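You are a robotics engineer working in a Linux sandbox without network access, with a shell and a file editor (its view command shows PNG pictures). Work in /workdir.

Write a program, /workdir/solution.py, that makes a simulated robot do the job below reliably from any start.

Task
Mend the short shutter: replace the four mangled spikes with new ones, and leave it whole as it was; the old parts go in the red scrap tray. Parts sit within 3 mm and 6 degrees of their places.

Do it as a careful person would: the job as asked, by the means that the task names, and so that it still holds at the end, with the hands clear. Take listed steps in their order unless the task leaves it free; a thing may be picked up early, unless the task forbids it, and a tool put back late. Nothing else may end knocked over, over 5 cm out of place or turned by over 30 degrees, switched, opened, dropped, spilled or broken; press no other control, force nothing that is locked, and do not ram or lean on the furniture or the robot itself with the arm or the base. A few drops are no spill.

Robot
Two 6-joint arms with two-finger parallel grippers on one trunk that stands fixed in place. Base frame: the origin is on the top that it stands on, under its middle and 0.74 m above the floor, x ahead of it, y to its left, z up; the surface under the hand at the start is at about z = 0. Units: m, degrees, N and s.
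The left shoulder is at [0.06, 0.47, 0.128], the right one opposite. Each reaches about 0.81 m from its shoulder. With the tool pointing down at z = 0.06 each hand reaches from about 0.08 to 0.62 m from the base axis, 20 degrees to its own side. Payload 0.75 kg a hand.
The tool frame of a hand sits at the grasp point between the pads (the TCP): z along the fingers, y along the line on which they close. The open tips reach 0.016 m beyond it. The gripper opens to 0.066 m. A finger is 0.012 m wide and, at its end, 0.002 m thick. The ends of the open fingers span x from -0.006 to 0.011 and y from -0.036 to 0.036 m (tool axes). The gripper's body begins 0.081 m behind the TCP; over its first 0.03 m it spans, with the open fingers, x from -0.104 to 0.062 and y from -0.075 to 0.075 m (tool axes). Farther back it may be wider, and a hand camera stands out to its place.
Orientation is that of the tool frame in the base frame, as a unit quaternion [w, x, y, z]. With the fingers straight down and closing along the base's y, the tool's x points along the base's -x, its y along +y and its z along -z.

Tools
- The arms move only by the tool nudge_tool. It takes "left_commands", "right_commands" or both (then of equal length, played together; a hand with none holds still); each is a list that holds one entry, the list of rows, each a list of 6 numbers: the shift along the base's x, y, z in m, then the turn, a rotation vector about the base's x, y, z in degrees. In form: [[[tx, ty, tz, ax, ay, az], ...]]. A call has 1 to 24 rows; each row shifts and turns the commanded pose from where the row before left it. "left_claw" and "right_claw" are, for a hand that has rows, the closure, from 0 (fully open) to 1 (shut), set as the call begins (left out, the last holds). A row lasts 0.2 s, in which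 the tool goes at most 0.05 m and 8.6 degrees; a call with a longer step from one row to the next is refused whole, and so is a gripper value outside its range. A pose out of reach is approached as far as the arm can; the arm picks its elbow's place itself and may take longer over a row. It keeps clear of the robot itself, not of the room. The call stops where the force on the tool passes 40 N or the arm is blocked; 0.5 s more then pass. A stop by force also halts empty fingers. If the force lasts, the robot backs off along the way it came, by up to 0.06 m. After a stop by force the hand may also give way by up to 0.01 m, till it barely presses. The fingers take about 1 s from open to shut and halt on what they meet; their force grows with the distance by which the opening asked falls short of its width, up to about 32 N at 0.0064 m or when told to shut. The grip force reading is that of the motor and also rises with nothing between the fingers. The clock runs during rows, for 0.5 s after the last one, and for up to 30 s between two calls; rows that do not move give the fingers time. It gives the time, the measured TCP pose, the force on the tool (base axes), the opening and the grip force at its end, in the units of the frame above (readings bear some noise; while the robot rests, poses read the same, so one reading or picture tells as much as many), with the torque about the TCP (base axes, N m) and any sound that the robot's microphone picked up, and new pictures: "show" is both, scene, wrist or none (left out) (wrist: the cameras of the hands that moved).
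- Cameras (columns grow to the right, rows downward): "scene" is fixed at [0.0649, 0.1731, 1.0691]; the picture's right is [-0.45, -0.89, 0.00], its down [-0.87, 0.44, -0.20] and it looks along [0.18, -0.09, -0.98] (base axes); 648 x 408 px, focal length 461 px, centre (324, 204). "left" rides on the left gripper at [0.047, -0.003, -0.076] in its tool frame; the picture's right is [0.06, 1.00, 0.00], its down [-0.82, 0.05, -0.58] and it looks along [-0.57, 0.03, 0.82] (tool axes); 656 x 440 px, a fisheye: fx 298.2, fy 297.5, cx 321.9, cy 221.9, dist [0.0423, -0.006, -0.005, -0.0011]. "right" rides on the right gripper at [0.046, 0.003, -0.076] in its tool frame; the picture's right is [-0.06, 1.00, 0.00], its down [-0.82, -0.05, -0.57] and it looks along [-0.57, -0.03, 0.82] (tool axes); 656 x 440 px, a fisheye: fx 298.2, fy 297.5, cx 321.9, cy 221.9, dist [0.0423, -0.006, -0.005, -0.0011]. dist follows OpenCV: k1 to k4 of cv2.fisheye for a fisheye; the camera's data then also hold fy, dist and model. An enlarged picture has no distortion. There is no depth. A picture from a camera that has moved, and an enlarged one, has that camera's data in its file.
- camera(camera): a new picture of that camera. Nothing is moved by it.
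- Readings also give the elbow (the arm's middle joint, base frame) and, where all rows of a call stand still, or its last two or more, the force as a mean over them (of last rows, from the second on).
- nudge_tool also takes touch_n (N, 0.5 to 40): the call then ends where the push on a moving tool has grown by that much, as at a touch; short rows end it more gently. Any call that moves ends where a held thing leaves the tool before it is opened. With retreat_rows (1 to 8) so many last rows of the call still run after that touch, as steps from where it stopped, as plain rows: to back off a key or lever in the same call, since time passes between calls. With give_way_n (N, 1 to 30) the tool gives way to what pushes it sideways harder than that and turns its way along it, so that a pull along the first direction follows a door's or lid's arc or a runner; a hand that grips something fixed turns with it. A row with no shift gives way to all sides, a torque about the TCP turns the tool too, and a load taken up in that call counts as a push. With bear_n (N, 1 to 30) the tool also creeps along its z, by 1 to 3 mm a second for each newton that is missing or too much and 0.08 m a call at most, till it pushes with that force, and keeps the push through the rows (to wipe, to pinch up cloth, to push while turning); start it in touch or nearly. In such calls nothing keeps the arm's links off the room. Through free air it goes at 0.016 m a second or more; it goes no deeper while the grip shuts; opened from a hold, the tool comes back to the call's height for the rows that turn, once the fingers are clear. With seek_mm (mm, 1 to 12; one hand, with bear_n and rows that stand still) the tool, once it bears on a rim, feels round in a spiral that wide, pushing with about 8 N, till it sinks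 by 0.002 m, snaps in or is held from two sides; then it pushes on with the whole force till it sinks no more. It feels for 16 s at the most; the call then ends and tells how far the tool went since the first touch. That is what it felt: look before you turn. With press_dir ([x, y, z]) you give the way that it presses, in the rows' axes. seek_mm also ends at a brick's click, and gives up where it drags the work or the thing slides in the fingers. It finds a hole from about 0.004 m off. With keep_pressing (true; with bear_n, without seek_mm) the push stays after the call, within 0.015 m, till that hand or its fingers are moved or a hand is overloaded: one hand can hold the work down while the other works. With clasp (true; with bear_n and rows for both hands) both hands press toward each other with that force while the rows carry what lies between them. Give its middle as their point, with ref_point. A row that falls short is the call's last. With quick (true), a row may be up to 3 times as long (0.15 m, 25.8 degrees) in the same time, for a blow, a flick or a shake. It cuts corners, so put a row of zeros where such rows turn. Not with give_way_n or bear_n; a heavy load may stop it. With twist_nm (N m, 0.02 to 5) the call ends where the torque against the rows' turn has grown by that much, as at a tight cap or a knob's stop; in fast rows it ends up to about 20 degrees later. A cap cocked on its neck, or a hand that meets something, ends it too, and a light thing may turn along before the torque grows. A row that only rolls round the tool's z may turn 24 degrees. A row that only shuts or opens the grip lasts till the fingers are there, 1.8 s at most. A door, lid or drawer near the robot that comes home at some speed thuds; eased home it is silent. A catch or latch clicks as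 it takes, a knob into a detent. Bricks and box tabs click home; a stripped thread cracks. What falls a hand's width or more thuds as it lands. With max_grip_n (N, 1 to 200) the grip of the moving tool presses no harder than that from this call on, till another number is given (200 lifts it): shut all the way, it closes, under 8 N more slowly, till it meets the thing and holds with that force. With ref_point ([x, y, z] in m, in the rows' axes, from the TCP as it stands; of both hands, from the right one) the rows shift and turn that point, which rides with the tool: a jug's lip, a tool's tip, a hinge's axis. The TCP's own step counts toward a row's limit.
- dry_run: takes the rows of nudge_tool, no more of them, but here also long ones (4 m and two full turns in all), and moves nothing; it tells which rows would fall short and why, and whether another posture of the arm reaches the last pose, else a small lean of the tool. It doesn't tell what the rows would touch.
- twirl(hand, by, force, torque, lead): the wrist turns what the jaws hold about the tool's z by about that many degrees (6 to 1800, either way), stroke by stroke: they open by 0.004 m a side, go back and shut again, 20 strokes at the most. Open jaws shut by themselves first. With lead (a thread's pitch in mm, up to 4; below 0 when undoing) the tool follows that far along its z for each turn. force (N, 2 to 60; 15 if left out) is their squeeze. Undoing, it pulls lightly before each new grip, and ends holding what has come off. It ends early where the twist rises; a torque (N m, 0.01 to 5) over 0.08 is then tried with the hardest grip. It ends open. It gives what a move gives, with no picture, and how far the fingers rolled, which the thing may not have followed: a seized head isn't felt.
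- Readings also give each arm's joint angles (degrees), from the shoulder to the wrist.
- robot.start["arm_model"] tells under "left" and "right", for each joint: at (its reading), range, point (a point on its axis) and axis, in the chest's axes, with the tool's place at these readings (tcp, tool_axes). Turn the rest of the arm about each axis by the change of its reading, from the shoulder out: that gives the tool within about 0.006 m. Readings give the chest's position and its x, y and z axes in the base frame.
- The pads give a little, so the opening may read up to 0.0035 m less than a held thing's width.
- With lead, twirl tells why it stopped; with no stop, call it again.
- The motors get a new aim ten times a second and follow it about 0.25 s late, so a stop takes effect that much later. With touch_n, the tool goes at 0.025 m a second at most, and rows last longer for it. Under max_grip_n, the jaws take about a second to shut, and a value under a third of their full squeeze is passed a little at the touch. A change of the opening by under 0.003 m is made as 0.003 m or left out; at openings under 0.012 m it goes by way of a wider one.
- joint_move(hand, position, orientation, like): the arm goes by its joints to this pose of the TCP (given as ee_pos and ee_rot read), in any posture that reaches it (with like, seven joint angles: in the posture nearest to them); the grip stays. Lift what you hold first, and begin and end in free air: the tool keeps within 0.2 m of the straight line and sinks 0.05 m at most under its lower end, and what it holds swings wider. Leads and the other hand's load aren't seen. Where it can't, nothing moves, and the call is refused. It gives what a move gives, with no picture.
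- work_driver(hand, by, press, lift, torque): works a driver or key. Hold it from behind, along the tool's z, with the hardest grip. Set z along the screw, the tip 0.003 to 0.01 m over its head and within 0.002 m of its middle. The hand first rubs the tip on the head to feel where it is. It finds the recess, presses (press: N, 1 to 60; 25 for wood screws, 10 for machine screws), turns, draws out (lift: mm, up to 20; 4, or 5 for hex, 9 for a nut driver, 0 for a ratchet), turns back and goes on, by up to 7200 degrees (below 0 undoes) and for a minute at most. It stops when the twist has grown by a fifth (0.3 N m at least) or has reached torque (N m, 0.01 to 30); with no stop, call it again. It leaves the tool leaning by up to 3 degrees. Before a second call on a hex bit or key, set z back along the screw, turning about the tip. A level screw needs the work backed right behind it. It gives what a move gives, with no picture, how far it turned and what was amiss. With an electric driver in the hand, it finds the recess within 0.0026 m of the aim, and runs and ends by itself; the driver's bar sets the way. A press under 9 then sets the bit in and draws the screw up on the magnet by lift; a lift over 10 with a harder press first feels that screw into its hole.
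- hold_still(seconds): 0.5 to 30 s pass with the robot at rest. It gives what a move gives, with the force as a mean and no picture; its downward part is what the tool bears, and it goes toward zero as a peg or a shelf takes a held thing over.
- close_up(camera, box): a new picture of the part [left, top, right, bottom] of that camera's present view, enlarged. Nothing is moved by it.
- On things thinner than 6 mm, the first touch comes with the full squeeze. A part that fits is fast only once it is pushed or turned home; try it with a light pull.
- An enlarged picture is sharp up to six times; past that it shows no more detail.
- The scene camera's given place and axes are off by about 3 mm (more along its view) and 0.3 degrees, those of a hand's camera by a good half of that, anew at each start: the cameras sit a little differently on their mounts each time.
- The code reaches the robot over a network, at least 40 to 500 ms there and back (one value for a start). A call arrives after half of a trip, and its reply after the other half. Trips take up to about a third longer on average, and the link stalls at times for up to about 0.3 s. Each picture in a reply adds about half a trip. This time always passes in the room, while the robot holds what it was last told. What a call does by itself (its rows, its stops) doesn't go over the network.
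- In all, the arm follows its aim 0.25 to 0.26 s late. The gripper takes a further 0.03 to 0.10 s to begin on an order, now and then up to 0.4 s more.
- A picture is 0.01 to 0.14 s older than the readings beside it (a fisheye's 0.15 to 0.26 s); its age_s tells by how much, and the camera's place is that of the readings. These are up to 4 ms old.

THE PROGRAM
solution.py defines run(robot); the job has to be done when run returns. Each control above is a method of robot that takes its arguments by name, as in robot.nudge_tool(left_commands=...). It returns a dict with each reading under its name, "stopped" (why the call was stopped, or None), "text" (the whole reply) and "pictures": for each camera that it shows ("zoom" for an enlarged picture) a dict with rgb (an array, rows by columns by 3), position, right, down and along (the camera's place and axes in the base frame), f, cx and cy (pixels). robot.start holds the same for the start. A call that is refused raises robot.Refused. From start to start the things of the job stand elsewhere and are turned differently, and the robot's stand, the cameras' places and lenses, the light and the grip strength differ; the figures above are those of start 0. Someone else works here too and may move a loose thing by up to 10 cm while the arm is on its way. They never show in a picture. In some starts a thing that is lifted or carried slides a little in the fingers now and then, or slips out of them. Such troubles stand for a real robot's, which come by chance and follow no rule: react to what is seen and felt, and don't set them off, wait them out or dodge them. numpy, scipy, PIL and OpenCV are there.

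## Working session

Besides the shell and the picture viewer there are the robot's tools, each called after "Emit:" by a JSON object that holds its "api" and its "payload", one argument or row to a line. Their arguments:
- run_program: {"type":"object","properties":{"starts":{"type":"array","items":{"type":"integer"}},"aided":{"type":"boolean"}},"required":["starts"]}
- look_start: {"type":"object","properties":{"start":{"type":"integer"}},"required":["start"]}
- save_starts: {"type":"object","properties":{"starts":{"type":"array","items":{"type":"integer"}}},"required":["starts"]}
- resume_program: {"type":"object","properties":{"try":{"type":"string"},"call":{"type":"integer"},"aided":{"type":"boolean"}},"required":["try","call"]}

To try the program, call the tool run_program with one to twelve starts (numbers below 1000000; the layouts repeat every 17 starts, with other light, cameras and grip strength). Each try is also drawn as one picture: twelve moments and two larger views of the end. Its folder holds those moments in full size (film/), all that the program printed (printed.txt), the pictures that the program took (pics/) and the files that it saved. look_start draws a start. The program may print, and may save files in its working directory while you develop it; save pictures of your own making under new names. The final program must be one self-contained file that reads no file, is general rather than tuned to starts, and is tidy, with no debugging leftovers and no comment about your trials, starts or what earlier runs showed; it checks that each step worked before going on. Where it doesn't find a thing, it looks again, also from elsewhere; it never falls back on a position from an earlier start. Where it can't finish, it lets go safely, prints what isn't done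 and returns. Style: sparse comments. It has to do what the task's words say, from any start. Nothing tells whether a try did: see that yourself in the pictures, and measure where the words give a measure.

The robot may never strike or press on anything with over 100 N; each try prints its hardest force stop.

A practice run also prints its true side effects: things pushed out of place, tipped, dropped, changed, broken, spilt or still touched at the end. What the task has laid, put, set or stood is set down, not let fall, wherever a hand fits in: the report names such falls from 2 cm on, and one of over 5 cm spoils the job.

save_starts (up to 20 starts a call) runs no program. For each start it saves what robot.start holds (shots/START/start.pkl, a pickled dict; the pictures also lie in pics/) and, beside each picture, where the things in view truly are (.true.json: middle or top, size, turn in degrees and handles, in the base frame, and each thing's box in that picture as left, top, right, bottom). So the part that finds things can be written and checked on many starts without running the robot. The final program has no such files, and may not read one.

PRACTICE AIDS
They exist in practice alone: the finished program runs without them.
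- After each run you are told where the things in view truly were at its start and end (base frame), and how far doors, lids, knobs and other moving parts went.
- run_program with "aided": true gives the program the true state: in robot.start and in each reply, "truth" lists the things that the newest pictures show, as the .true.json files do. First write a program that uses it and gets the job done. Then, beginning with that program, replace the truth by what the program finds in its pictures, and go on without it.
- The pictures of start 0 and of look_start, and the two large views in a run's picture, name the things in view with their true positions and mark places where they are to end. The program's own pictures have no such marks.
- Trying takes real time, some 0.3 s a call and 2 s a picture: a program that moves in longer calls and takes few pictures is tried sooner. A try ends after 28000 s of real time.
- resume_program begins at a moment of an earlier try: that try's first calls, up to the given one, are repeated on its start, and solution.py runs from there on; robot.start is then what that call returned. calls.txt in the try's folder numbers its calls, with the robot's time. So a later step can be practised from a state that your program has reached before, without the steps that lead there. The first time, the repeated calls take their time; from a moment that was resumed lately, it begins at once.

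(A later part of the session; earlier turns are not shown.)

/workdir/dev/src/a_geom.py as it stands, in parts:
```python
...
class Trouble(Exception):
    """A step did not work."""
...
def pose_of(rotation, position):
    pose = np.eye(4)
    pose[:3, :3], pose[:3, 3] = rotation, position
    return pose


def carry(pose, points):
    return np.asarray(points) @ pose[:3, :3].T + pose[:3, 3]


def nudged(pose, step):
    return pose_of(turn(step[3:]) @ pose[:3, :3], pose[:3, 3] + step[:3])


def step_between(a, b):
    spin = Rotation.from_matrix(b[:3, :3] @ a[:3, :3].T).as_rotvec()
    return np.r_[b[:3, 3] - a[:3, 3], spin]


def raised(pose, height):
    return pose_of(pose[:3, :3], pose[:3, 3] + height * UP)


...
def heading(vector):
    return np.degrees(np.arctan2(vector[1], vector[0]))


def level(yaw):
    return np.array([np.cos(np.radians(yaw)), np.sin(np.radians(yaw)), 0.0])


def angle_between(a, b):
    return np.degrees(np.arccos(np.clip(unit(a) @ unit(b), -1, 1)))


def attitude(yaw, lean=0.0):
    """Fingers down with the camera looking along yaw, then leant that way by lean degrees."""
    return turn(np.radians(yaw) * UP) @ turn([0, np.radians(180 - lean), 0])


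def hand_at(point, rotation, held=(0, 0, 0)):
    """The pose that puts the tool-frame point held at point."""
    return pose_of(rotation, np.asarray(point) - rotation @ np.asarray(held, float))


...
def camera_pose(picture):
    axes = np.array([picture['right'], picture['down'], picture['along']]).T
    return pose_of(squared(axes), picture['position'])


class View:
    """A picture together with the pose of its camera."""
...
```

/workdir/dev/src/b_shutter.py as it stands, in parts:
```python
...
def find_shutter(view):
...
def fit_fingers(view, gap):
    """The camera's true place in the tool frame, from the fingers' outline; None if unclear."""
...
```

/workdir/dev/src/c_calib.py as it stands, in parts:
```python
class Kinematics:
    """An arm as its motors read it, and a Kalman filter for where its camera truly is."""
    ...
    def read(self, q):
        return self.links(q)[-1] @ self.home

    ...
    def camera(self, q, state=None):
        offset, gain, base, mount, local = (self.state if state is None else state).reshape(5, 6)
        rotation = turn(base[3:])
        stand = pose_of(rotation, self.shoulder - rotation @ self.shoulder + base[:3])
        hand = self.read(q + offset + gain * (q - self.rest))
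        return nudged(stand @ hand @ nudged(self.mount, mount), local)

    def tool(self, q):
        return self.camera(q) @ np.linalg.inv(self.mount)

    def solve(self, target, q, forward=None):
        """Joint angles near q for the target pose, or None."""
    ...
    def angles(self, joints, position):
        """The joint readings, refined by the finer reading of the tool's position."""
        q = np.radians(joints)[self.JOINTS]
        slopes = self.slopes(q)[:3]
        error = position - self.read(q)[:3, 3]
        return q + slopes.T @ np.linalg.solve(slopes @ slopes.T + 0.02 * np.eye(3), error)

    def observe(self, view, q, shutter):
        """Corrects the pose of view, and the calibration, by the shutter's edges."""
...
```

```bash
cd /workdir/dev; cat > src/d_arm.py <<'EOF'
class Arm:
    """Moves one hand in the calibrated frame."""

    PLAY = np.radians([0.08, 0.85, 0.45, 0.06, 0.22, 0.06])

    def __init__(self, robot, side):
        self.robot, self.side = robot, side
        self.kin = Kinematics(robot.start, side)
        self.note(robot.start)
        self.aim = self.q.copy()
        self.slack = np.zeros(6)
        self.opening = MAX_GAP

    def note(self, reply):
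        self.q = self.kin.angles(reply[self.side + '_joint angles'], reply[self.side + '_ee_pos'])
        self.gap = reply[self.side + '_finger_gap']
        self.force = np.array(reply[self.side + '_wrist_force'])

    @property
    def pose(self):
        return self.kin.tool(self.q)

    def bearing(self, point):
        return heading(np.asarray(point) - self.kin.shoulder)

    def distance(self, point):
        return np.linalg.norm((np.asarray(point) - self.kin.shoulder)[:2])

    def play(self, aims, **options):
        """Commands a list of joint aims; gives the reason if the robot stopped early."""
        aims = list(aims)
        while aims:
            batch, aims = [self.aim] + aims[:24], aims[24:]
            poses = [self.kin.read(q) for q in batch]
            steps = [step_between(a, b) for a, b in zip(poses, poses[1:])]
            rows = [[*map(float, s[:3]), *map(float, np.degrees(s[3:]))] for s in steps]
            self.reply = reply = self.robot.nudge_tool(**{self.side + '_commands': [rows]}, **options)
            self.note(reply)
            if reply['stopped']:
                fine = np.vstack([np.linspace(a, b, 10) for a, b in zip(batch, batch[1:])])
                here = self.kin.read(self.q)[:3, 3]
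                batch = [self.aim, min(fine, key=lambda q: np.linalg.norm(self.kin.read(q)[:3, 3] - here))]
            for a, b in zip(batch, batch[1:]):
                self.slack = np.clip(self.slack + b - a, -self.PLAY, self.PLAY)
            self.aim = batch[-1]
            if reply['stopped']:
                return reply['stopped']
        return None

    def route(self, poses, stride=0.035, start=None):
        """Joint angles along straight lines through the poses; None where the arm cannot follow."""
        q = self.q if start is None else start
        here, path = self.kin.tool(q), []
        for pose in poses:
            step = step_between(here, pose)
            count = int(max(np.linalg.norm(step[:3]) / stride, np.linalg.norm(step[3:]) / (3.3 * stride))) + 1
            for k in range(1, count + 1):
                before, q = q, self.kin.solve(nudged(here, step * k / count), q)
                if q is None or np.abs(q - before).max() > 0.5:
                    return None
                path.append(q)
            here = pose
        return path

    def move(self, *poses, stride=0.035, **options):
        """Follows the poses, shedding on the way what the aim has been pushed off the pose."""
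        path = self.route(poses, stride)
        if path is None:
            raise Trouble('the %s arm cannot reach there' % self.side)
        lead = self.aim - self.q
        fade = np.exp(-np.linalg.norm(np.array(path) - self.q, axis=1) / 0.5)
        return self.play([q + lead * f for q, f in zip(path, fade)], **options)

    def settle(self, target, point=(0, 0, 0), tolerance=(0.0006, 0.001, 1.0), tries=8):
        """Works against the joints' friction till the tool-frame point lies as in the target pose.

        The tolerance holds sideways, in height and in degrees.
        """
        weight = 1 / np.array([tolerance[0]] * 2 + [tolerance[1]] + [np.radians(tolerance[2])] * 3)
        offset, boldness = pose_of(np.eye(3), point), np.full(6, 0.8)

        def size(e):
            return max(np.linalg.norm(e[:2]), abs(e[2]), np.linalg.norm(e[3:]))

        for attempt in range(tries + 1):
            error = step_between(self.pose @ offset, target @ offset) * weight
            if size(error) < 1 or attempt == tries:
                return size(error) < 1
            slopes = self.kin.slopes(self.q)
            slopes[:3] += np.cross(slopes[3:].T, self.pose[:3, :3] @ point).T
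            slopes *= weight[:, None]
            sticking = np.zeros(6, bool)
            for joint in (None, 1, 2):
                if joint is not None:
                    if change[joint] * self.slack[joint] > 0:
                        continue
                    sticking[joint] = True
                free = slopes * ~sticking
                trial = np.linalg.solve(free.T @ free + 2000 * np.eye(6), free.T @ error)
                if joint is None or size(error - slopes @ trial) < 0.7:
                    change = trial
                else:
                    sticking[joint] = False
            way = np.sign(change) * (np.abs(change) > 0.1 * self.PLAY)
            jump = way * np.maximum(boldness * self.PLAY - way * self.slack, 0)
            boldness[jump != 0] *= 0.7
            self.play(np.linspace(self.aim, self.aim + change + jump, 2 + int(np.abs(change + jump).max() / 0.02))[1:])

    def wait(self, rows=1, **options):
        return self.play([self.aim] * rows, **options)

    def open(self, width=MAX_GAP):
        self.opening = width
        self.wait(**{self.side + '_claw': float(np.clip(1 - width / MAX_GAP, 0, 1))})

    def shut(self, force=200):
        self.opening = 0.0
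        self.wait(**{self.side + '_claw': 1.0}, max_grip_n=force)

    def look(self, shutter=None):
        """A picture from the hand's camera; given the shutter, it also refines the calibration."""
        self.wait(show='wrist')
        view = View(self.reply['pictures'][self.side], self.kin.camera(self.q))
        view.anchored = shutter is not None and self.kin.observe(view, self.q, shutter)
        return view

    def zoom(self, view, points, margin=14):
        """An enlarged picture of the points in the present view."""
        pixels = view.pixels(points)
        low, high = pixels.min(0) - margin, pixels.max(0) + margin
        half = max((high - low).max(), 110) / 2
        middle = np.clip((low + high) / 2, half, view.size - half)
        reply = self.robot.close_up(camera=self.side, box=[int(v) for v in (*(middle - half), *(middle + half))])
        return View(reply['pictures']['zoom'], view.pose)


EOF
cat > dbg.py <<'EOF'


import pickle
np.set_printoptions(precision=2, suppress=True, linewidth=170)
_U = np.r_[[1000] * 3, [57.3] * 3]
_log = open('log.txt', 'w')
def log(*a):
    print(*a, file=_log, flush=True)
def truth(r, name):
    return [t for t in r.get('truth', []) if t['name'] == name]
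def save(name, view, **more):
    pickle.dump(dict(pose=view.pose, image=view.image.astype(np.float16), focal=view.focal, middle=view.middle, size=view.size, fisheye=view.fisheye, **more), open(name + '.pkl', 'wb'))
    cv2.imwrite(name + '.png', view.image[:, :, ::-1])
_play = Arm.play
def play(self, aims, **o):
    s = _play(self, aims, **o)
    P = self.pose
    log('   ', self.side[0], 't', self.reply['time_s'], 'p', 1000 * P[:3, 3], 'lean %.1f' % angle_between(P[:3, 2], -UP), 'F', self.force, 'gap', self.gap, 'lead', np.degrees(self.aim - self.q), s or '')
    return s
Arm.play = play
def setup(robot):
    L, R = Arm(robot, 'left'), Arm(robot, 'right')
    p = robot.start['pictures']['scene']
    sh = find_shutter(View(p, camera_pose(p)))
    for A, sg in ((R, -1), (L, 1)):
        A.kin.mount = fit_fingers(View(robot.start['pictures'][A.side], A.kin.mount), A.gap)
        for d, yaw, lean in (((-0.05, 0.17 * sg, 0.26), -45 * sg, 5), ((-0.1, 0.1 * sg, 0.2), -20 * sg, 10), ((0.03, 0.12 * sg, 0.2), -80 * sg, 25)):
            A.move(pose_of(attitude(yaw, lean), carry(sh, d)))
            v = A.look(sh); log('cal', v.anchored, A.kin.report[:2], A.kin.report[2] * _U)
        if A is R: A.move(pose_of(attitude(20, 0), [0.3, -0.35, 0.28]))
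    return L, R, sh
EOF
cat > exp1.py <<'EOF'
def grip_point(lean, below):
    a = np.radians(lean)
    return np.array([0.0045, 0, 0.0163 - (below - 0.0045 * np.sin(a)) / np.cos(a)])
def run(robot):
    L, R, sh = setup(robot)
    hole = carry(sh, [-0.09, 0.14, SEATED_Z])
    g = grip_point(25, 0.0055)
    T = hand_at(hole, attitude(L.bearing(hole), 25), g)
    L.open(0.034)
    L.move(raised(T, 0.06), raised(T, 0.025))
    log('settle', L.settle(raised(T, 0.02), g, (0.001, 0.003, 1)))
    v = L.look(sh); log('cal', v.anchored, L.kin.report[:2], L.kin.report[2] * _U); save('a_old', v, head=hole)
    L.move(raised(T, 0.004), stride=0.008)
    log('settle', L.settle(T, g, (0.0008, 0.0007, 1)), step_between(L.pose, T) * _U)
    v = L.look(sh); save('b_old', L.zoom(v, [hole], 50), head=hole)
    L.shut()
    for i in range(8):
        L.play([L.aim + L.route([raised(L.pose, 0.004)])[-1] - L.q]); log([(t['centre'], t['tilt']) for t in truth(L.reply, 'mangled spike')][:1])
    L.move(raised(T, 0.11), stride=0.02)
    v = L.look(sh); z = L.zoom(v, carry(L.pose, [g, g + TIP * np.array([np.sin(.44), 0, np.cos(.44)])]), 40); save('c_old', z, tool=L.pose)
    # lay down on the panel
    tip = carry(sh, [0, 0.1, PANEL_Z + 0.003]); yaw = -90
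    d = level(yaw)
    def at(elev, drag): return hand_at(tip + d * (drag + TIP * np.cos(np.radians(elev))) + UP * TIP * np.sin(np.radians(elev)), attitude(yaw, -20), g)
    L.move(raised(at(45, 0), 0.05), raised(at(45, 0), 0.012))
    L.settle(raised(at(45, 0), 0.005), g, (0.002, 0.002, 2))
    L.shut(10)
    for k, e in enumerate((40, 32, 24, 16, 10, 6)):
        L.move(at(e, 0.002 * (k + 1)), stride=0.006); log(e, [(t['centre'], t['tilt'], t['yaw']) for t in truth(L.reply, 'mangled spike')][:1], L.gap)
    v = L.look(sh); save('d_old', v)
    L.open(0.03); L.move(raised(L.pose, 0.08))
    v = L.look(sh); save('e_old', v); log([(t['centre'], t['tilt'], t['yaw']) for t in truth(L.reply, 'mangled spike')][:1])
    # new spike
    t = max(truth(robot.start, 'blue spike'), key=lambda t: t['centre'][0])['centre']
    head = np.array([t[0], t[1], STOCK_Z]) + np.r_[sh[:2, 3] - [0.348, 0.1], 0]
    g = np.array([0.004, 0, 0.009])
    T = hand_at(head, attitude(L.bearing(head) - 20, 25), g)
    L.open(0.04)
    L.move(raised(T, 0.08), raised(T, 0.03))
    L.settle(raised(T, 0.025), g, (0.001, 0.003, 1))
    v = L.look(sh); log('cal', v.anchored, L.kin.report[:2], L.kin.report[2] * _U); save('f_new', v, head=head); save('g_new', L.zoom(v, [head, head - 0.045 * UP], 40), head=head)
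    L.move(raised(T, 0.004), stride=0.008); L.settle(T, g)
    L.shut()
    L.move(raised(T, 0.05), stride=0.01); L.move(raised(T, 0.11))
    pts = [g, g + TIP * np.array([np.sin(.44), 0, np.cos(.44)])]
    v = L.look(sh); save('h_new', L.zoom(v, carry(L.pose, pts), 40), tool=L.pose)
    T = hand_at(hole + 0.085 * UP, attitude(L.bearing(hole), 25), g)
    L.move(raised(T, 0.03), raised(T, 0.006)); L.settle(T, pts[1])
    v = L.look(sh); save('i_new', L.zoom(v, carry(L.pose, pts), 40), tool=L.pose)
    mid = carry(L.pose, (pts[0] + pts[1]) / 2)
    R.move(pose_of(attitude(70, 30), [0.25, -0.05, 0.22]), pose_of(attitude(76, 48), mid + [-0.02, -0.085, 0.02]))
    v = R.look(sh); log('cal', v.anchored, R.kin.report[:2], R.kin.report[2] * _U); save('j_side', R.zoom(v, carry(L.pose, pts), 15), tool=L.pose)
    print(robot.close_up(camera='right', box=[200, 100, 300, 200]).keys())
EOF
cat src/*.py dbg.py exp1.py > ../solution.py
```

```text
(no output)
```

Emit:
{"api": "run_program", "payload": {
  "starts": [0],
  "aided": true
}}

```text
start 0: the program ran to its end; ended at 96 s after 82 calls; force stops 0; side effects: spike is still touched; picture: runs/007_start0/film.png
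truly, at the start (base frame, m): short shutter middle [0.348, 0.1, 0.067], turned -90.0 degrees; blue spike middle [0.252, 0.382, 0.045], turned -94.0 degrees; blue spike middle [0.301, 0.378, 0.045], turned -94.0 degrees; blue spike middle [0.353, 0.374, 0.045], turned -94.0 degrees; blue spike middle [0.407, 0.37, 0.045], turned -94.0 degrees; mangled spike middle [0.258, 0.24, 0.046], turned -90.0 degrees; mangled spike middle [0.438, 0.24, 0.046], turned -90.0 degrees; mangled spike middle [0.258, -0.04, 0.046], turned -90.0 degrees; mangled spike middle [0.438, -0.04, 0.046], turned -90.0 degrees; spike tray top [0.325, -0.214, 0.004], turned -78.0 degrees; tank cover middle [0.433, -0.425, 0.02], turned -90.0 degrees; thumb nut middle [0.288, -0.452, 0.008], turned -90.0 degrees; thumb nut middle [0.288, -0.51, 0.008], turned -90.0 degrees; thumb nut middle [0.288, -0.394, 0.008], turned -90.0 degrees; paint tank middle [0.328, -0.645, 0.071], turned -90.0 degrees; thumb nut middle [0.288, -0.336, 0.008], turned -90.0 degrees
truly, at the end (base frame, m): short shutter middle [0.347, 0.1, 0.067], turned -90.0 degrees; blue spike middle [0.244, 0.382, 0.045], turned -94.0 degrees; blue spike middle [0.298, 0.377, 0.045], turned -94.0 degrees; blue spike middle [0.35, 0.373, 0.045], turned -94.0 degrees; blue spike middle [0.258, 0.238, 0.133], turned -107.0 degrees; mangled spike middle [0.258, 0.24, 0.046], turned -90.0 degrees; mangled spike middle [0.438, 0.24, 0.046], turned -90.0 degrees; mangled spike middle [0.438, -0.04, 0.046], turned -90.0 degrees; spike tray top [0.325, -0.214, 0.004], turned -78.0 degrees; drilled block middle [0.323, 0.377, 0.02], turned -94.0 degrees; flat brown box inner wall middle [0.303, 0.546, 0.002], turned to -0.0 degrees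 (shut 90.0, open 0.0); flat brown box wall top middle [0.303, 0.575, 0.002], turned to -0.0 degrees (shut 90.0, open 0.0); leaflet middle [0.626, 0.125, 0.133], turned -88.0 degrees; red scrap tray middle [0.325, -0.214, 0.014], turned -78.0 degrees; flat brown box front wall middle [0.303, 0.605, 0.002], turned to -0.0 degrees (shut 90.0, open 0.0); flat brown box left front ear middle [0.19, 0.606, 0.002], turned to -0.0 degrees (shut 90.0, open 0.0)
truly, parts that move: flat brown box inner wall turns from 90 (shut) to 0 (open) degrees: -0 at the start, -0 to -0 on the way, -0 at the end; flat brown box wall top turns from 90 (shut) to 0 (open) degrees: -0 at the start, -0 to -0 on the way, -0 at the end; flat brown box front wall turns from 90 (shut) to 0 (open) degrees: -0 at the start, -0 to -0 on the way, -0 at the end; flat brown box right front ear turns from 90 (shut) to 0 (open) degrees: -0 at the start, -0 to -0 on the way, -0 at the end; flat brown box left front ear turns from 90 (shut) to 0 (open) degrees: -0 at the start, -0 to -0 on the way, -0 at the end
[ WARN:0@19.348] global loadsave.cpp:1063 imwrite_ Unsupported depth image for selected encoder is fallbacked to CV_8U.
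dict_keys(['stopped', 'text', '5.77 times; it has an f, cx and cy of its own', 'truth', 'pictures'])
```

```bash
cd /workdir; ls; ls runs runs/007_start0; cat runs/007_start0/log.txt | cut -c1-220 | head -150
```

```text
dev
pics
runs
shots
solution.py
start0
runs:
002_start10
003_start0
004_start0
005_start0
005_start11
006_start0
007_start0

runs/007_start0:
a_old.pkl
a_old.png
b_old.pkl
b_old.png
c_old.pkl
c_old.png
calls.txt
d_old.pkl
d_old.png
e_old.pkl
e_old.png
f_new.pkl
f_new.png
film
film.png
g_new.pkl
g_new.png
h_new.pkl
h_new.png
i_new.pkl
i_new.png
j_side.pkl
j_side.png
log.txt
pics
printed.txt
solution.py
    r t 3.4 p [301.94 -68.95 259.5 ] lean 5.0 F [ -8.6 -14.8  -9.2] gap 0.0661 lead [-0.02  0.14 -0.32  0.14  0.15 -0.5 ] 
    r t 4.3 p [301.84 -68.77 259.5 ] lean 5.0 F [-5.  -9.1 -4.8] gap 0.0661 lead [-0.04  0.14 -0.31  0.13  0.17 -0.3 ] 
cal True (515, 0.9884836852207294) [ 5.11 -1.83  3.44  1.95  2.04  2.41]
    r t 6.3 p [252.74  -0.69 200.12] lean 9.8 F [ -4.3 -14.7  -3.8] gap 0.0661 lead [ 0.04  0.04 -0.04  0.3  -0.61  0.41] 
    r t 7.2 p [252.96  -0.4  200.02] lean 10.0 F [ -4.2 -13.   -3.2] gap 0.0661 lead [ 0.02  0.03 -0.05  0.39 -0.51  0.31] 
cal True (325, 0.9447674418604651) [0.48 0.63 0.59 0.05 0.12 0.08]
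    r t 10.0 p [381.88 -19.53 196.6 ] lean 24.7 F [-11.7 -13.   -4.8] gap 0.0661 lead [ 0.06 -0.02 -0.54 -0.06  0.21 -0.03] 
    r t 10.8 p [382.07 -19.28 197.14] lean 25.0 F [-11.  -12.1  -5.2] gap 0.0661 lead [ 0.16 -0.02 -0.5  -0.36  0.25  0.27] 
cal True (470, 0.9978768577494692) [-0.61  0.47 -0.85 -0.03 -0.24  0.11]
    r t 13.9 p [ 303.62 -344.53  278.74] lean 0.1 F [9.1 5.2 5.3] gap 0.0661 lead [-0.62 -0.99  0.61 -0.11  0.41  0.06] 
    l t 16.0 p [304.5  271.68 255.73] lean 3.9 F [10.6 -7.6  6.6] gap 0.0661 lead [ 0.39 -0.93  0.17 -0.37 -0.45 -0.35] 
    l t 16.8 p [303.96 270.99 255.92] lean 4.1 F [ 9.8 -6.9  5.4] gap 0.0661 lead [ 0.25 -0.8   0.07 -0.39 -0.27 -0.25] 
cal True (510, 0.99609375) [ 5.33  3.01  1.08 -1.95  1.89 -0.16]
    l t 18.6 p [249.49 204.47 203.7 ] lean 10.3 F [ 2.3 -3.3  6.1] gap 0.0661 lead [-0.28  0.97 -0.41  0.   -0.34  0.11] 
    l t 19.5 p [249.15 204.17 203.51] lean 10.4 F [ 1.2 -1.6  4.5] gap 0.0661 lead [-0.52  0.92 -0.41  0.28 -0.37 -0.19] 
cal True (326, 0.978978978978979) [-0.54  1.81 -0.38  0.04  0.18  0.05]
    l t 22.3 p [376.85 222.84 199.28] lean 25.0 F [-11.3   5.3  -5.6] gap 0.0661 lead [-0.13  0.89 -1.15 -0.29 -0.09 -0.26] 
    l t 23.2 p [377.28 222.74 199.55] lean 25.2 F [-11.    4.5  -4.9] gap 0.0661 lead [-0.02  0.84 -1.09 -0.49 -0.1  -0.16] 
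cal True (475, 1.0) [-0.65 -0.25  0.22 -0.19 -0.07  0.14]
    l t 24.6 p [377.47 222.   199.87] lean 25.3 F [-9.6  4.  -5.9] gap 0.0339 lead [ 0.12  0.54 -0.78 -0.71 -0.49 -0.06] 
    l t 26.6 p [261.51 244.27 128.79] lean 25.8 F [0.4 0.  6. ] gap 0.0339 lead [ 0.21  1.45 -0.02 -0.31 -0.64  0.39] 
    l t 27.6 p [261.59 242.19 117.97] lean 24.8 F [ 0.6 -0.3  7.2] gap 0.0339 lead [ 0.11  1.26 -0.17 -0.54 -0.29  0.35] 
settle True
    l t 28.4 p [261.4  242.4  117.47] lean 24.8 F [ 1.3 -0.7  7.1] gap 0.0339 lead [ 0.11  1.26 -0.27 -0.54 -0.19  0.35] 
cal True (266, 0.981549815498155) [ 0.29  0.74 -0.15 -0.13 -0.03  0.02]
    l t 29.9 p [262.22 242.76 102.02] lean 25.2 F [1.  1.3 7.5] gap 0.0339 lead [ 0.17  1.28 -0.26 -0.65 -0.17  0.49] 
    l t 30.7 p [262.14 242.33  97.65] lean 24.7 F [0.5 0.9 6.6] gap 0.0339 lead [ 0.11  1.29 -0.17 -0.71 -0.27  0.41] 
settle True [ 0.12  0.32 -0.57 -0.13 -0.3  -0.04]
    l t 31.6 p [262.04 242.44  97.38] lean 24.7 F [ 0.1 -0.3  7. ] gap 0.0339 lead [ 0.11  1.26 -0.19 -0.71 -0.27  0.41] 
    l t 33.0 p [262.29 242.62  97.21] lean 24.7 F [-1.6  0.4 10.6] gap 0.0177 lead [ 0.29  1.27 -0.23 -1.01 -0.24  1.31] 
    l t 33.8 p [262.26 242.56  97.3 ] lean 24.7 F [ 0.8 -2.6 -4.3] gap 0.0177 lead [ 0.35  0.8  -0.7  -1.18  0.72  1.39] 
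[([0.258, 0.24, 0.046], 0)]
    l t 34.6 p [261.97 242.82  97.82] lean 24.3 F [  6.8  -5.1 -18.7] gap 0.0177 lead [ 0.25  0.28 -0.91 -0.97  1.07  0.58] 
[([0.258, 0.24, 0.046], 0)]
    l t 35.5 p [261.38 243.78  99.02] lean 23.5 F [  3.4  -4.7 -20.7] gap 0.0177 lead [ 0.27 -0.2  -0.87 -0.94  0.74  0.56] 
[([0.258, 0.24, 0.046], 0)]
    l t 36.3 p [260.67 244.45  99.79] lean 23.0 F [  6.9 -10.1 -23.8] gap 0.0177 lead [ 0.26 -0.65 -1.03 -0.97  0.8   0.74] 
[([0.258, 0.24, 0.046], 0)]
    l t 37.1 p [260.23 245.09 101.06] lean 22.4 F [ 10.3 -10.5 -26.2] gap 0.0177 lead [ 0.31 -1.08 -1.1  -1.04  0.74  0.72] 
[([0.258, 0.24, 0.046], 0)]
    l t 37.9 p [259.62 245.62 102.45] lean 21.8 F [  8.   -9.3 -22.7] gap 0.0177 lead [ 0.32 -1.53 -1.1  -1.13  0.57  0.91] 
[([0.258, 0.24, 0.046], 0)]
    l t 38.9 p [258.59 246.28 110.11] lean 22.4 F [-1.5 -0.5  1. ] gap 0.0 lead [ 0.24 -0.14 -0.79 -1.12 -0.52  1.11] stopped in row 1 (left hand): the held thing left the tool; the commanded pose is now the measured one
[([0.258, 0.24, 0.046], 0)]
    l t 39.7 p [257.73 247.62 109.51] lean 21.9 F [-2.5  0.6 -5.1] gap 0.0 lead [ 0.32 -0.55 -1.3  -1.22 -0.09  1.2 ] 
[([0.258, 0.24, 0.046], 0)]
    l t 41.4 p [259.57 247.01 197.81] lean 23.0 F [ 1.5 -0.6 -8. ] gap 0.0 lead [ 0.21 -0.69 -1.5  -0.44 -0.68  0.47] 
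    l t 42.2 p [259.46 246.77 198.74] lean 23.1 F [ 1.9 -2.9 -5.8] gap 0.0 lead [ 0.18 -0.62 -1.39 -0.46 -0.76  0.47] 
    l t 45.5 p [350.32 141.01 147.47] lean 20.9 F [ 2.8 -2.5  5.7] gap 0.0 lead [ 0.05  0.1  -0.72 -0.05 -0.61 -0.08] 
    l t 46.5 p [352.29 138.   138.97] lean 20.4 F [ 2.7 -3.1  4.3] gap 0.0 lead [ 0.05  0.15 -1.4  -0.19  0.05 -0.02] 
    l t 47.5 p [353.94 137.59 141.77] lean 20.5 F [-9.9 16.5 -4.2] gap 0.0 lead [ 0.1   0.   -1.98  0.04  0.2   0.03] 
    l t 48.3 p [353.99 137.35 141.83] lean 20.5 F [-9.2 15.  -4.1] gap 0.0 lead [ 0.09 -0.04 -1.89  0.03  0.16  0.03] 
    l t 49.6 p [352.81 130.82 134.04] lean 20.0 F [-4.4  7.7  0.8] gap 0.0 lead [ 0.13  0.03 -1.45 -0.03 -0.28  0.11] 
40 [([0.258, 0.24, 0.046], 0, -90.0)] 0.0
    l t 50.8 p [352.77 124.14 121.43] lean 20.2 F [-10.3  16.   -2.4] gap 0.0 lead [ 0.28  0.12 -1.83 -0.08 -0.17  0.11] 
32 [([0.258, 0.24, 0.046], 0, -90.0)] 0.0
    l t 52.0 p [352.34 115.79 111.8 ] lean 20.2 F [-10.   16.3  -1.7] gap 0.0 lead [ 0.32  0.02 -1.82 -0.21 -0.25 -0.02] 
24 [([0.258, 0.24, 0.046], 0, -90.0)] 0.0
    l t 53.0 p [352.78 109.35 102.15] lean 19.8 F [-7.  10.6 -0.3] gap 0.0 lead [ 0.25  0.28 -2.25 -0.08  0.32  0.08] 
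16 [([0.258, 0.24, 0.046], 0, -90.0)] 0.0
    l t 54.1 p [352.43 104.76  93.3 ] lean 20.3 F [-8.5 15.5 -0.8] gap 0.0 lead [ 0.08 -0.02 -1.98  0.1   0.19  0.14] 
10 [([0.258, 0.24, 0.046], 0, -90.0)] 0.0
    l t 54.9 p [352.17 104.25  90.01] lean 20.4 F [-8.  14.4  1.7] gap 0.0 lead [ 0.08  0.1  -2.11  0.23 -0.18 -0.15] 
6 [([0.258, 0.24, 0.046], 0, -90.0)] 0.0
    l t 55.7 p [352.16 104.    90.02] lean 20.4 F [-6.1 10.9  1.9] gap 0.0 lead [ 0.06  0.1  -2.08  0.22 -0.15 -0.15] 
    l t 57.2 p [355.66 103.18  89.33] lean 19.9 F [-2.2  7.5  1.3] gap 0.0296 lead [ 0.34  0.06 -1.87  0.36  0.48 -0.15] 
    l t 58.4 p [351.4  105.27 148.17] lean 21.9 F [-4.2  5.1 -6. ] gap 0.0299 lead [ 0.07 -1.13 -3.44 -0.38  1.12 -0.38] 
    l t 59.2 p [351.41 105.27 149.17] lean 21.9 F [-2.3  3.  -6.5] gap 0.0299 lead [ 0.08 -1.13 -3.24 -0.38  0.92 -0.38] 
[([0.258, 0.24, 0.046], 0, -90.0)]
    l t 60.4 p [353.03 106.38 149.38] lean 22.0 F [-0.7  2.3 -5.9] gap 0.04 lead [ 0.09 -1.1  -3.23 -0.18  0.92 -0.38] 
    l t 63.7 p [406.15 376.77 121.96] lean 24.0 F [ 0.9 -0.7  6.6] gap 0.04 lead [ 0.89  0.49 -0.46 -0.17 -1.39  0.92] 
    l t 64.7 p [410.22 371.1  115.44] lean 24.6 F [-3.3  1.7  4. ] gap 0.04 lead [ 0.71  0.14 -0.75  0.03 -0.98  0.88] 
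    l t 65.5 p [411.71 370.7  115.31] lean 25.0 F [0.4 0.  4.6] gap 0.04 lead [ 0.39  0.06 -0.81  0.09 -0.69  0.69] 
    l t 66.3 p [411.63 370.76 115.22] lean 25.0 F [ 0.9 -0.7  3.9] gap 0.04 lead [ 0.42  0.06 -0.83  0.   -0.7   0.69] 
cal True (73, 0.7684210526315789) [ 0.73  0.16  0.27 -0.04 -0.08  0.04]
    l t 68.0 p [411.1  371.11  97.91] lean 25.3 F [ 0.9 -1.   5.6] gap 0.04 lead [ 0.27  0.35 -0.89 -0.1  -0.32  0.84] 
    l t 68.8 p [411.12 372.23  90.92] lean 24.5 F [-2.4 -0.3  5.5] gap 0.04 lead [ 0.52 -0.03 -0.82 -0.55 -0.56  1.27] 
    l t 69.9 p [411.9  372.3   91.28] lean 24.8 F [10.6 -2.3 -1.7] gap 0.04 lead [ 0.79 -1.83 -0.84 -0.75 -0.4   1.13] 
    l t 70.8 p [412.09 372.53  92.58] lean 24.9 F [ 6.8 -0.6 -5.5] gap 0.04 lead [ 0.8  -1.9  -0.79 -0.31 -0.29  1.18] 
    l t 71.7 p [410.79 370.68  94.37] lean 25.0 F [ 9.5 -4.  -4.3] gap 0.04 lead [ 0.69 -1.66 -0.74 -0.29 -0.17  1.04] 
    l t 72.5 p [411.95 370.85  95.1 ] lean 25.5 F [ 9.4 -2.7 -0.1] gap 0.04 lead [ 0.62 -1.59 -0.46 -0.76 -0.81  1.31] 
    l t 73.4 p [412.63 372.86  94.49] lean 25.6 F [10.3 -1.4  0.1] gap 0.04 lead [ 0.86 -1.59 -0.22 -0.78 -0.93  1.59] 
    l t 74.3 p [411.42 372.51  92.95] lean 25.4 F [11.6 -1.3 -0.2] gap 0.04 lead [ 0.99 -1.58 -0.23 -0.35 -0.84  1.37] 
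    l t 75.1 p [411.17 371.4   93.01] lean 25.5 F [10.9 -0.2  0.4] gap 0.04 lead [ 0.9  -1.56 -0.26 -0.23 -0.76  1.43] 
    l t 76.3 p [410.75 370.45  93.11] lean 25.7 F [ 8.8 -2.7 -0.3] gap 0.018 lead [ 0.89 -1.51 -0.35 -0.73 -0.73  1.73] 
    l t 77.9 p [405.96 373.98 131.25] lean 23.5 F [ 0.2 -0.7 -9.6] gap 0.018 lead [ 0.84 -1.56 -1.52 -0.75 -0.21  1.79] 
    l t 79.2 p [409.87 373.08 195.45] lean 23.6 F [ 1.8 -0.4 -7.1] gap 0.018 lead [ 0.74 -1.66 -1.14 -0.52 -0.64  1.16] 
    l t 80.0 p [409.98 372.89 196.32] lean 23.7 F [ 1.7 -1.2 -8.6] gap 0.018 lead [ 0.72 -1.63 -1.01 -0.53 -0.74  1.06] 
    l t 82.4 p [262.26 246.11 183.19] lean 23.8 F [ 5.9 -5.1  3.2] gap 0.018 lead [ 1.13 -0.28 -0.09 -1.22 -1.32  1.72] 
    l t 83.7 p [262.84 242.34 176.78] lean 25.4 F [ 4.  -5.1  5.1] gap 0.018 lead [ 0.85 -0.31 -0.67 -1.03 -0.47  1.38] 
    l t 84.5 p [261.86 243.6  177.66] lean 24.9 F [ 1.3 -0.7 -7.9] gap 0.018 lead [ 0.86 -0.98 -1.54 -1.11 -0.41  1.56] 
    l t 85.3 p [263.07 242.29 181.25] lean 25.6 F [ 1.   0.4 -6.1] gap 0.018 lead [ 0.75 -0.81 -1.27 -0.96 -0.95  1.53] 
    l t 86.2 p [261.96 242.04 179.56] lean 25.8 F [ 8.7 -7.2  3.5] gap 0.018 lead [ 0.48 -0.64 -0.67 -0.82 -0.7   0.7 ] 
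    l t 87.2 p [262.8  243.12 178.44] lean 25.6 F [ 0.  -0.1  5.4] gap 0.018 lead [ 0.46  0.67 -0.76 -0.86 -0.27  1.02] 
    l t 88.0 p [262.61 243.07 178.14] lean 25.6 F [ 1.2 -0.2  5.7] gap 0.018 lead [ 0.51  0.58 -0.79 -0.49 -0.26  0.94] 
    l t 88.8 p [261.26 243.08 177.5 ] lean 25.3 F [ 3.3 -2.2 -0.6] gap 0.018 lead [ 0.51 -0.41 -0.83 -0.69 -0.49  1.01] 
    l t 89.6 p [261.88 242.14 178.87] lean 25.6 F [-2.   1.  -5.6] gap 0.018 lead [ 0.31 -0.39 -1.48 -0.9  -0.69  1.  ] 
    l t 90.5 p [262.14 241.88 179.36] lean 25.7 F [-2.3  0.8 -5. ] gap 0.018 lead [ 0.31 -0.37 -1.43 -0.9  -0.63  1.  ] 
    r t 94.6 p [241.45 154.69 140.9 ] lean 46.9 F [ -4.7 -14.6   0.1] gap 0.0661 lead [ 0.03 -0.6  -0.26  0.01 -0.27  0.44] 
    r t 95.5 p [241.71 156.24 140.85] lean 47.1 F [ -4.5 -15.3  -0.6] gap 0.0661 lead [ 0.02 -0.84  0.02 -0.09 -0.07  0.44] 
cal True (194, 0.9748743718592965) [-1.05 -1.76  1.28 -0.03  0.14  0.12]
```

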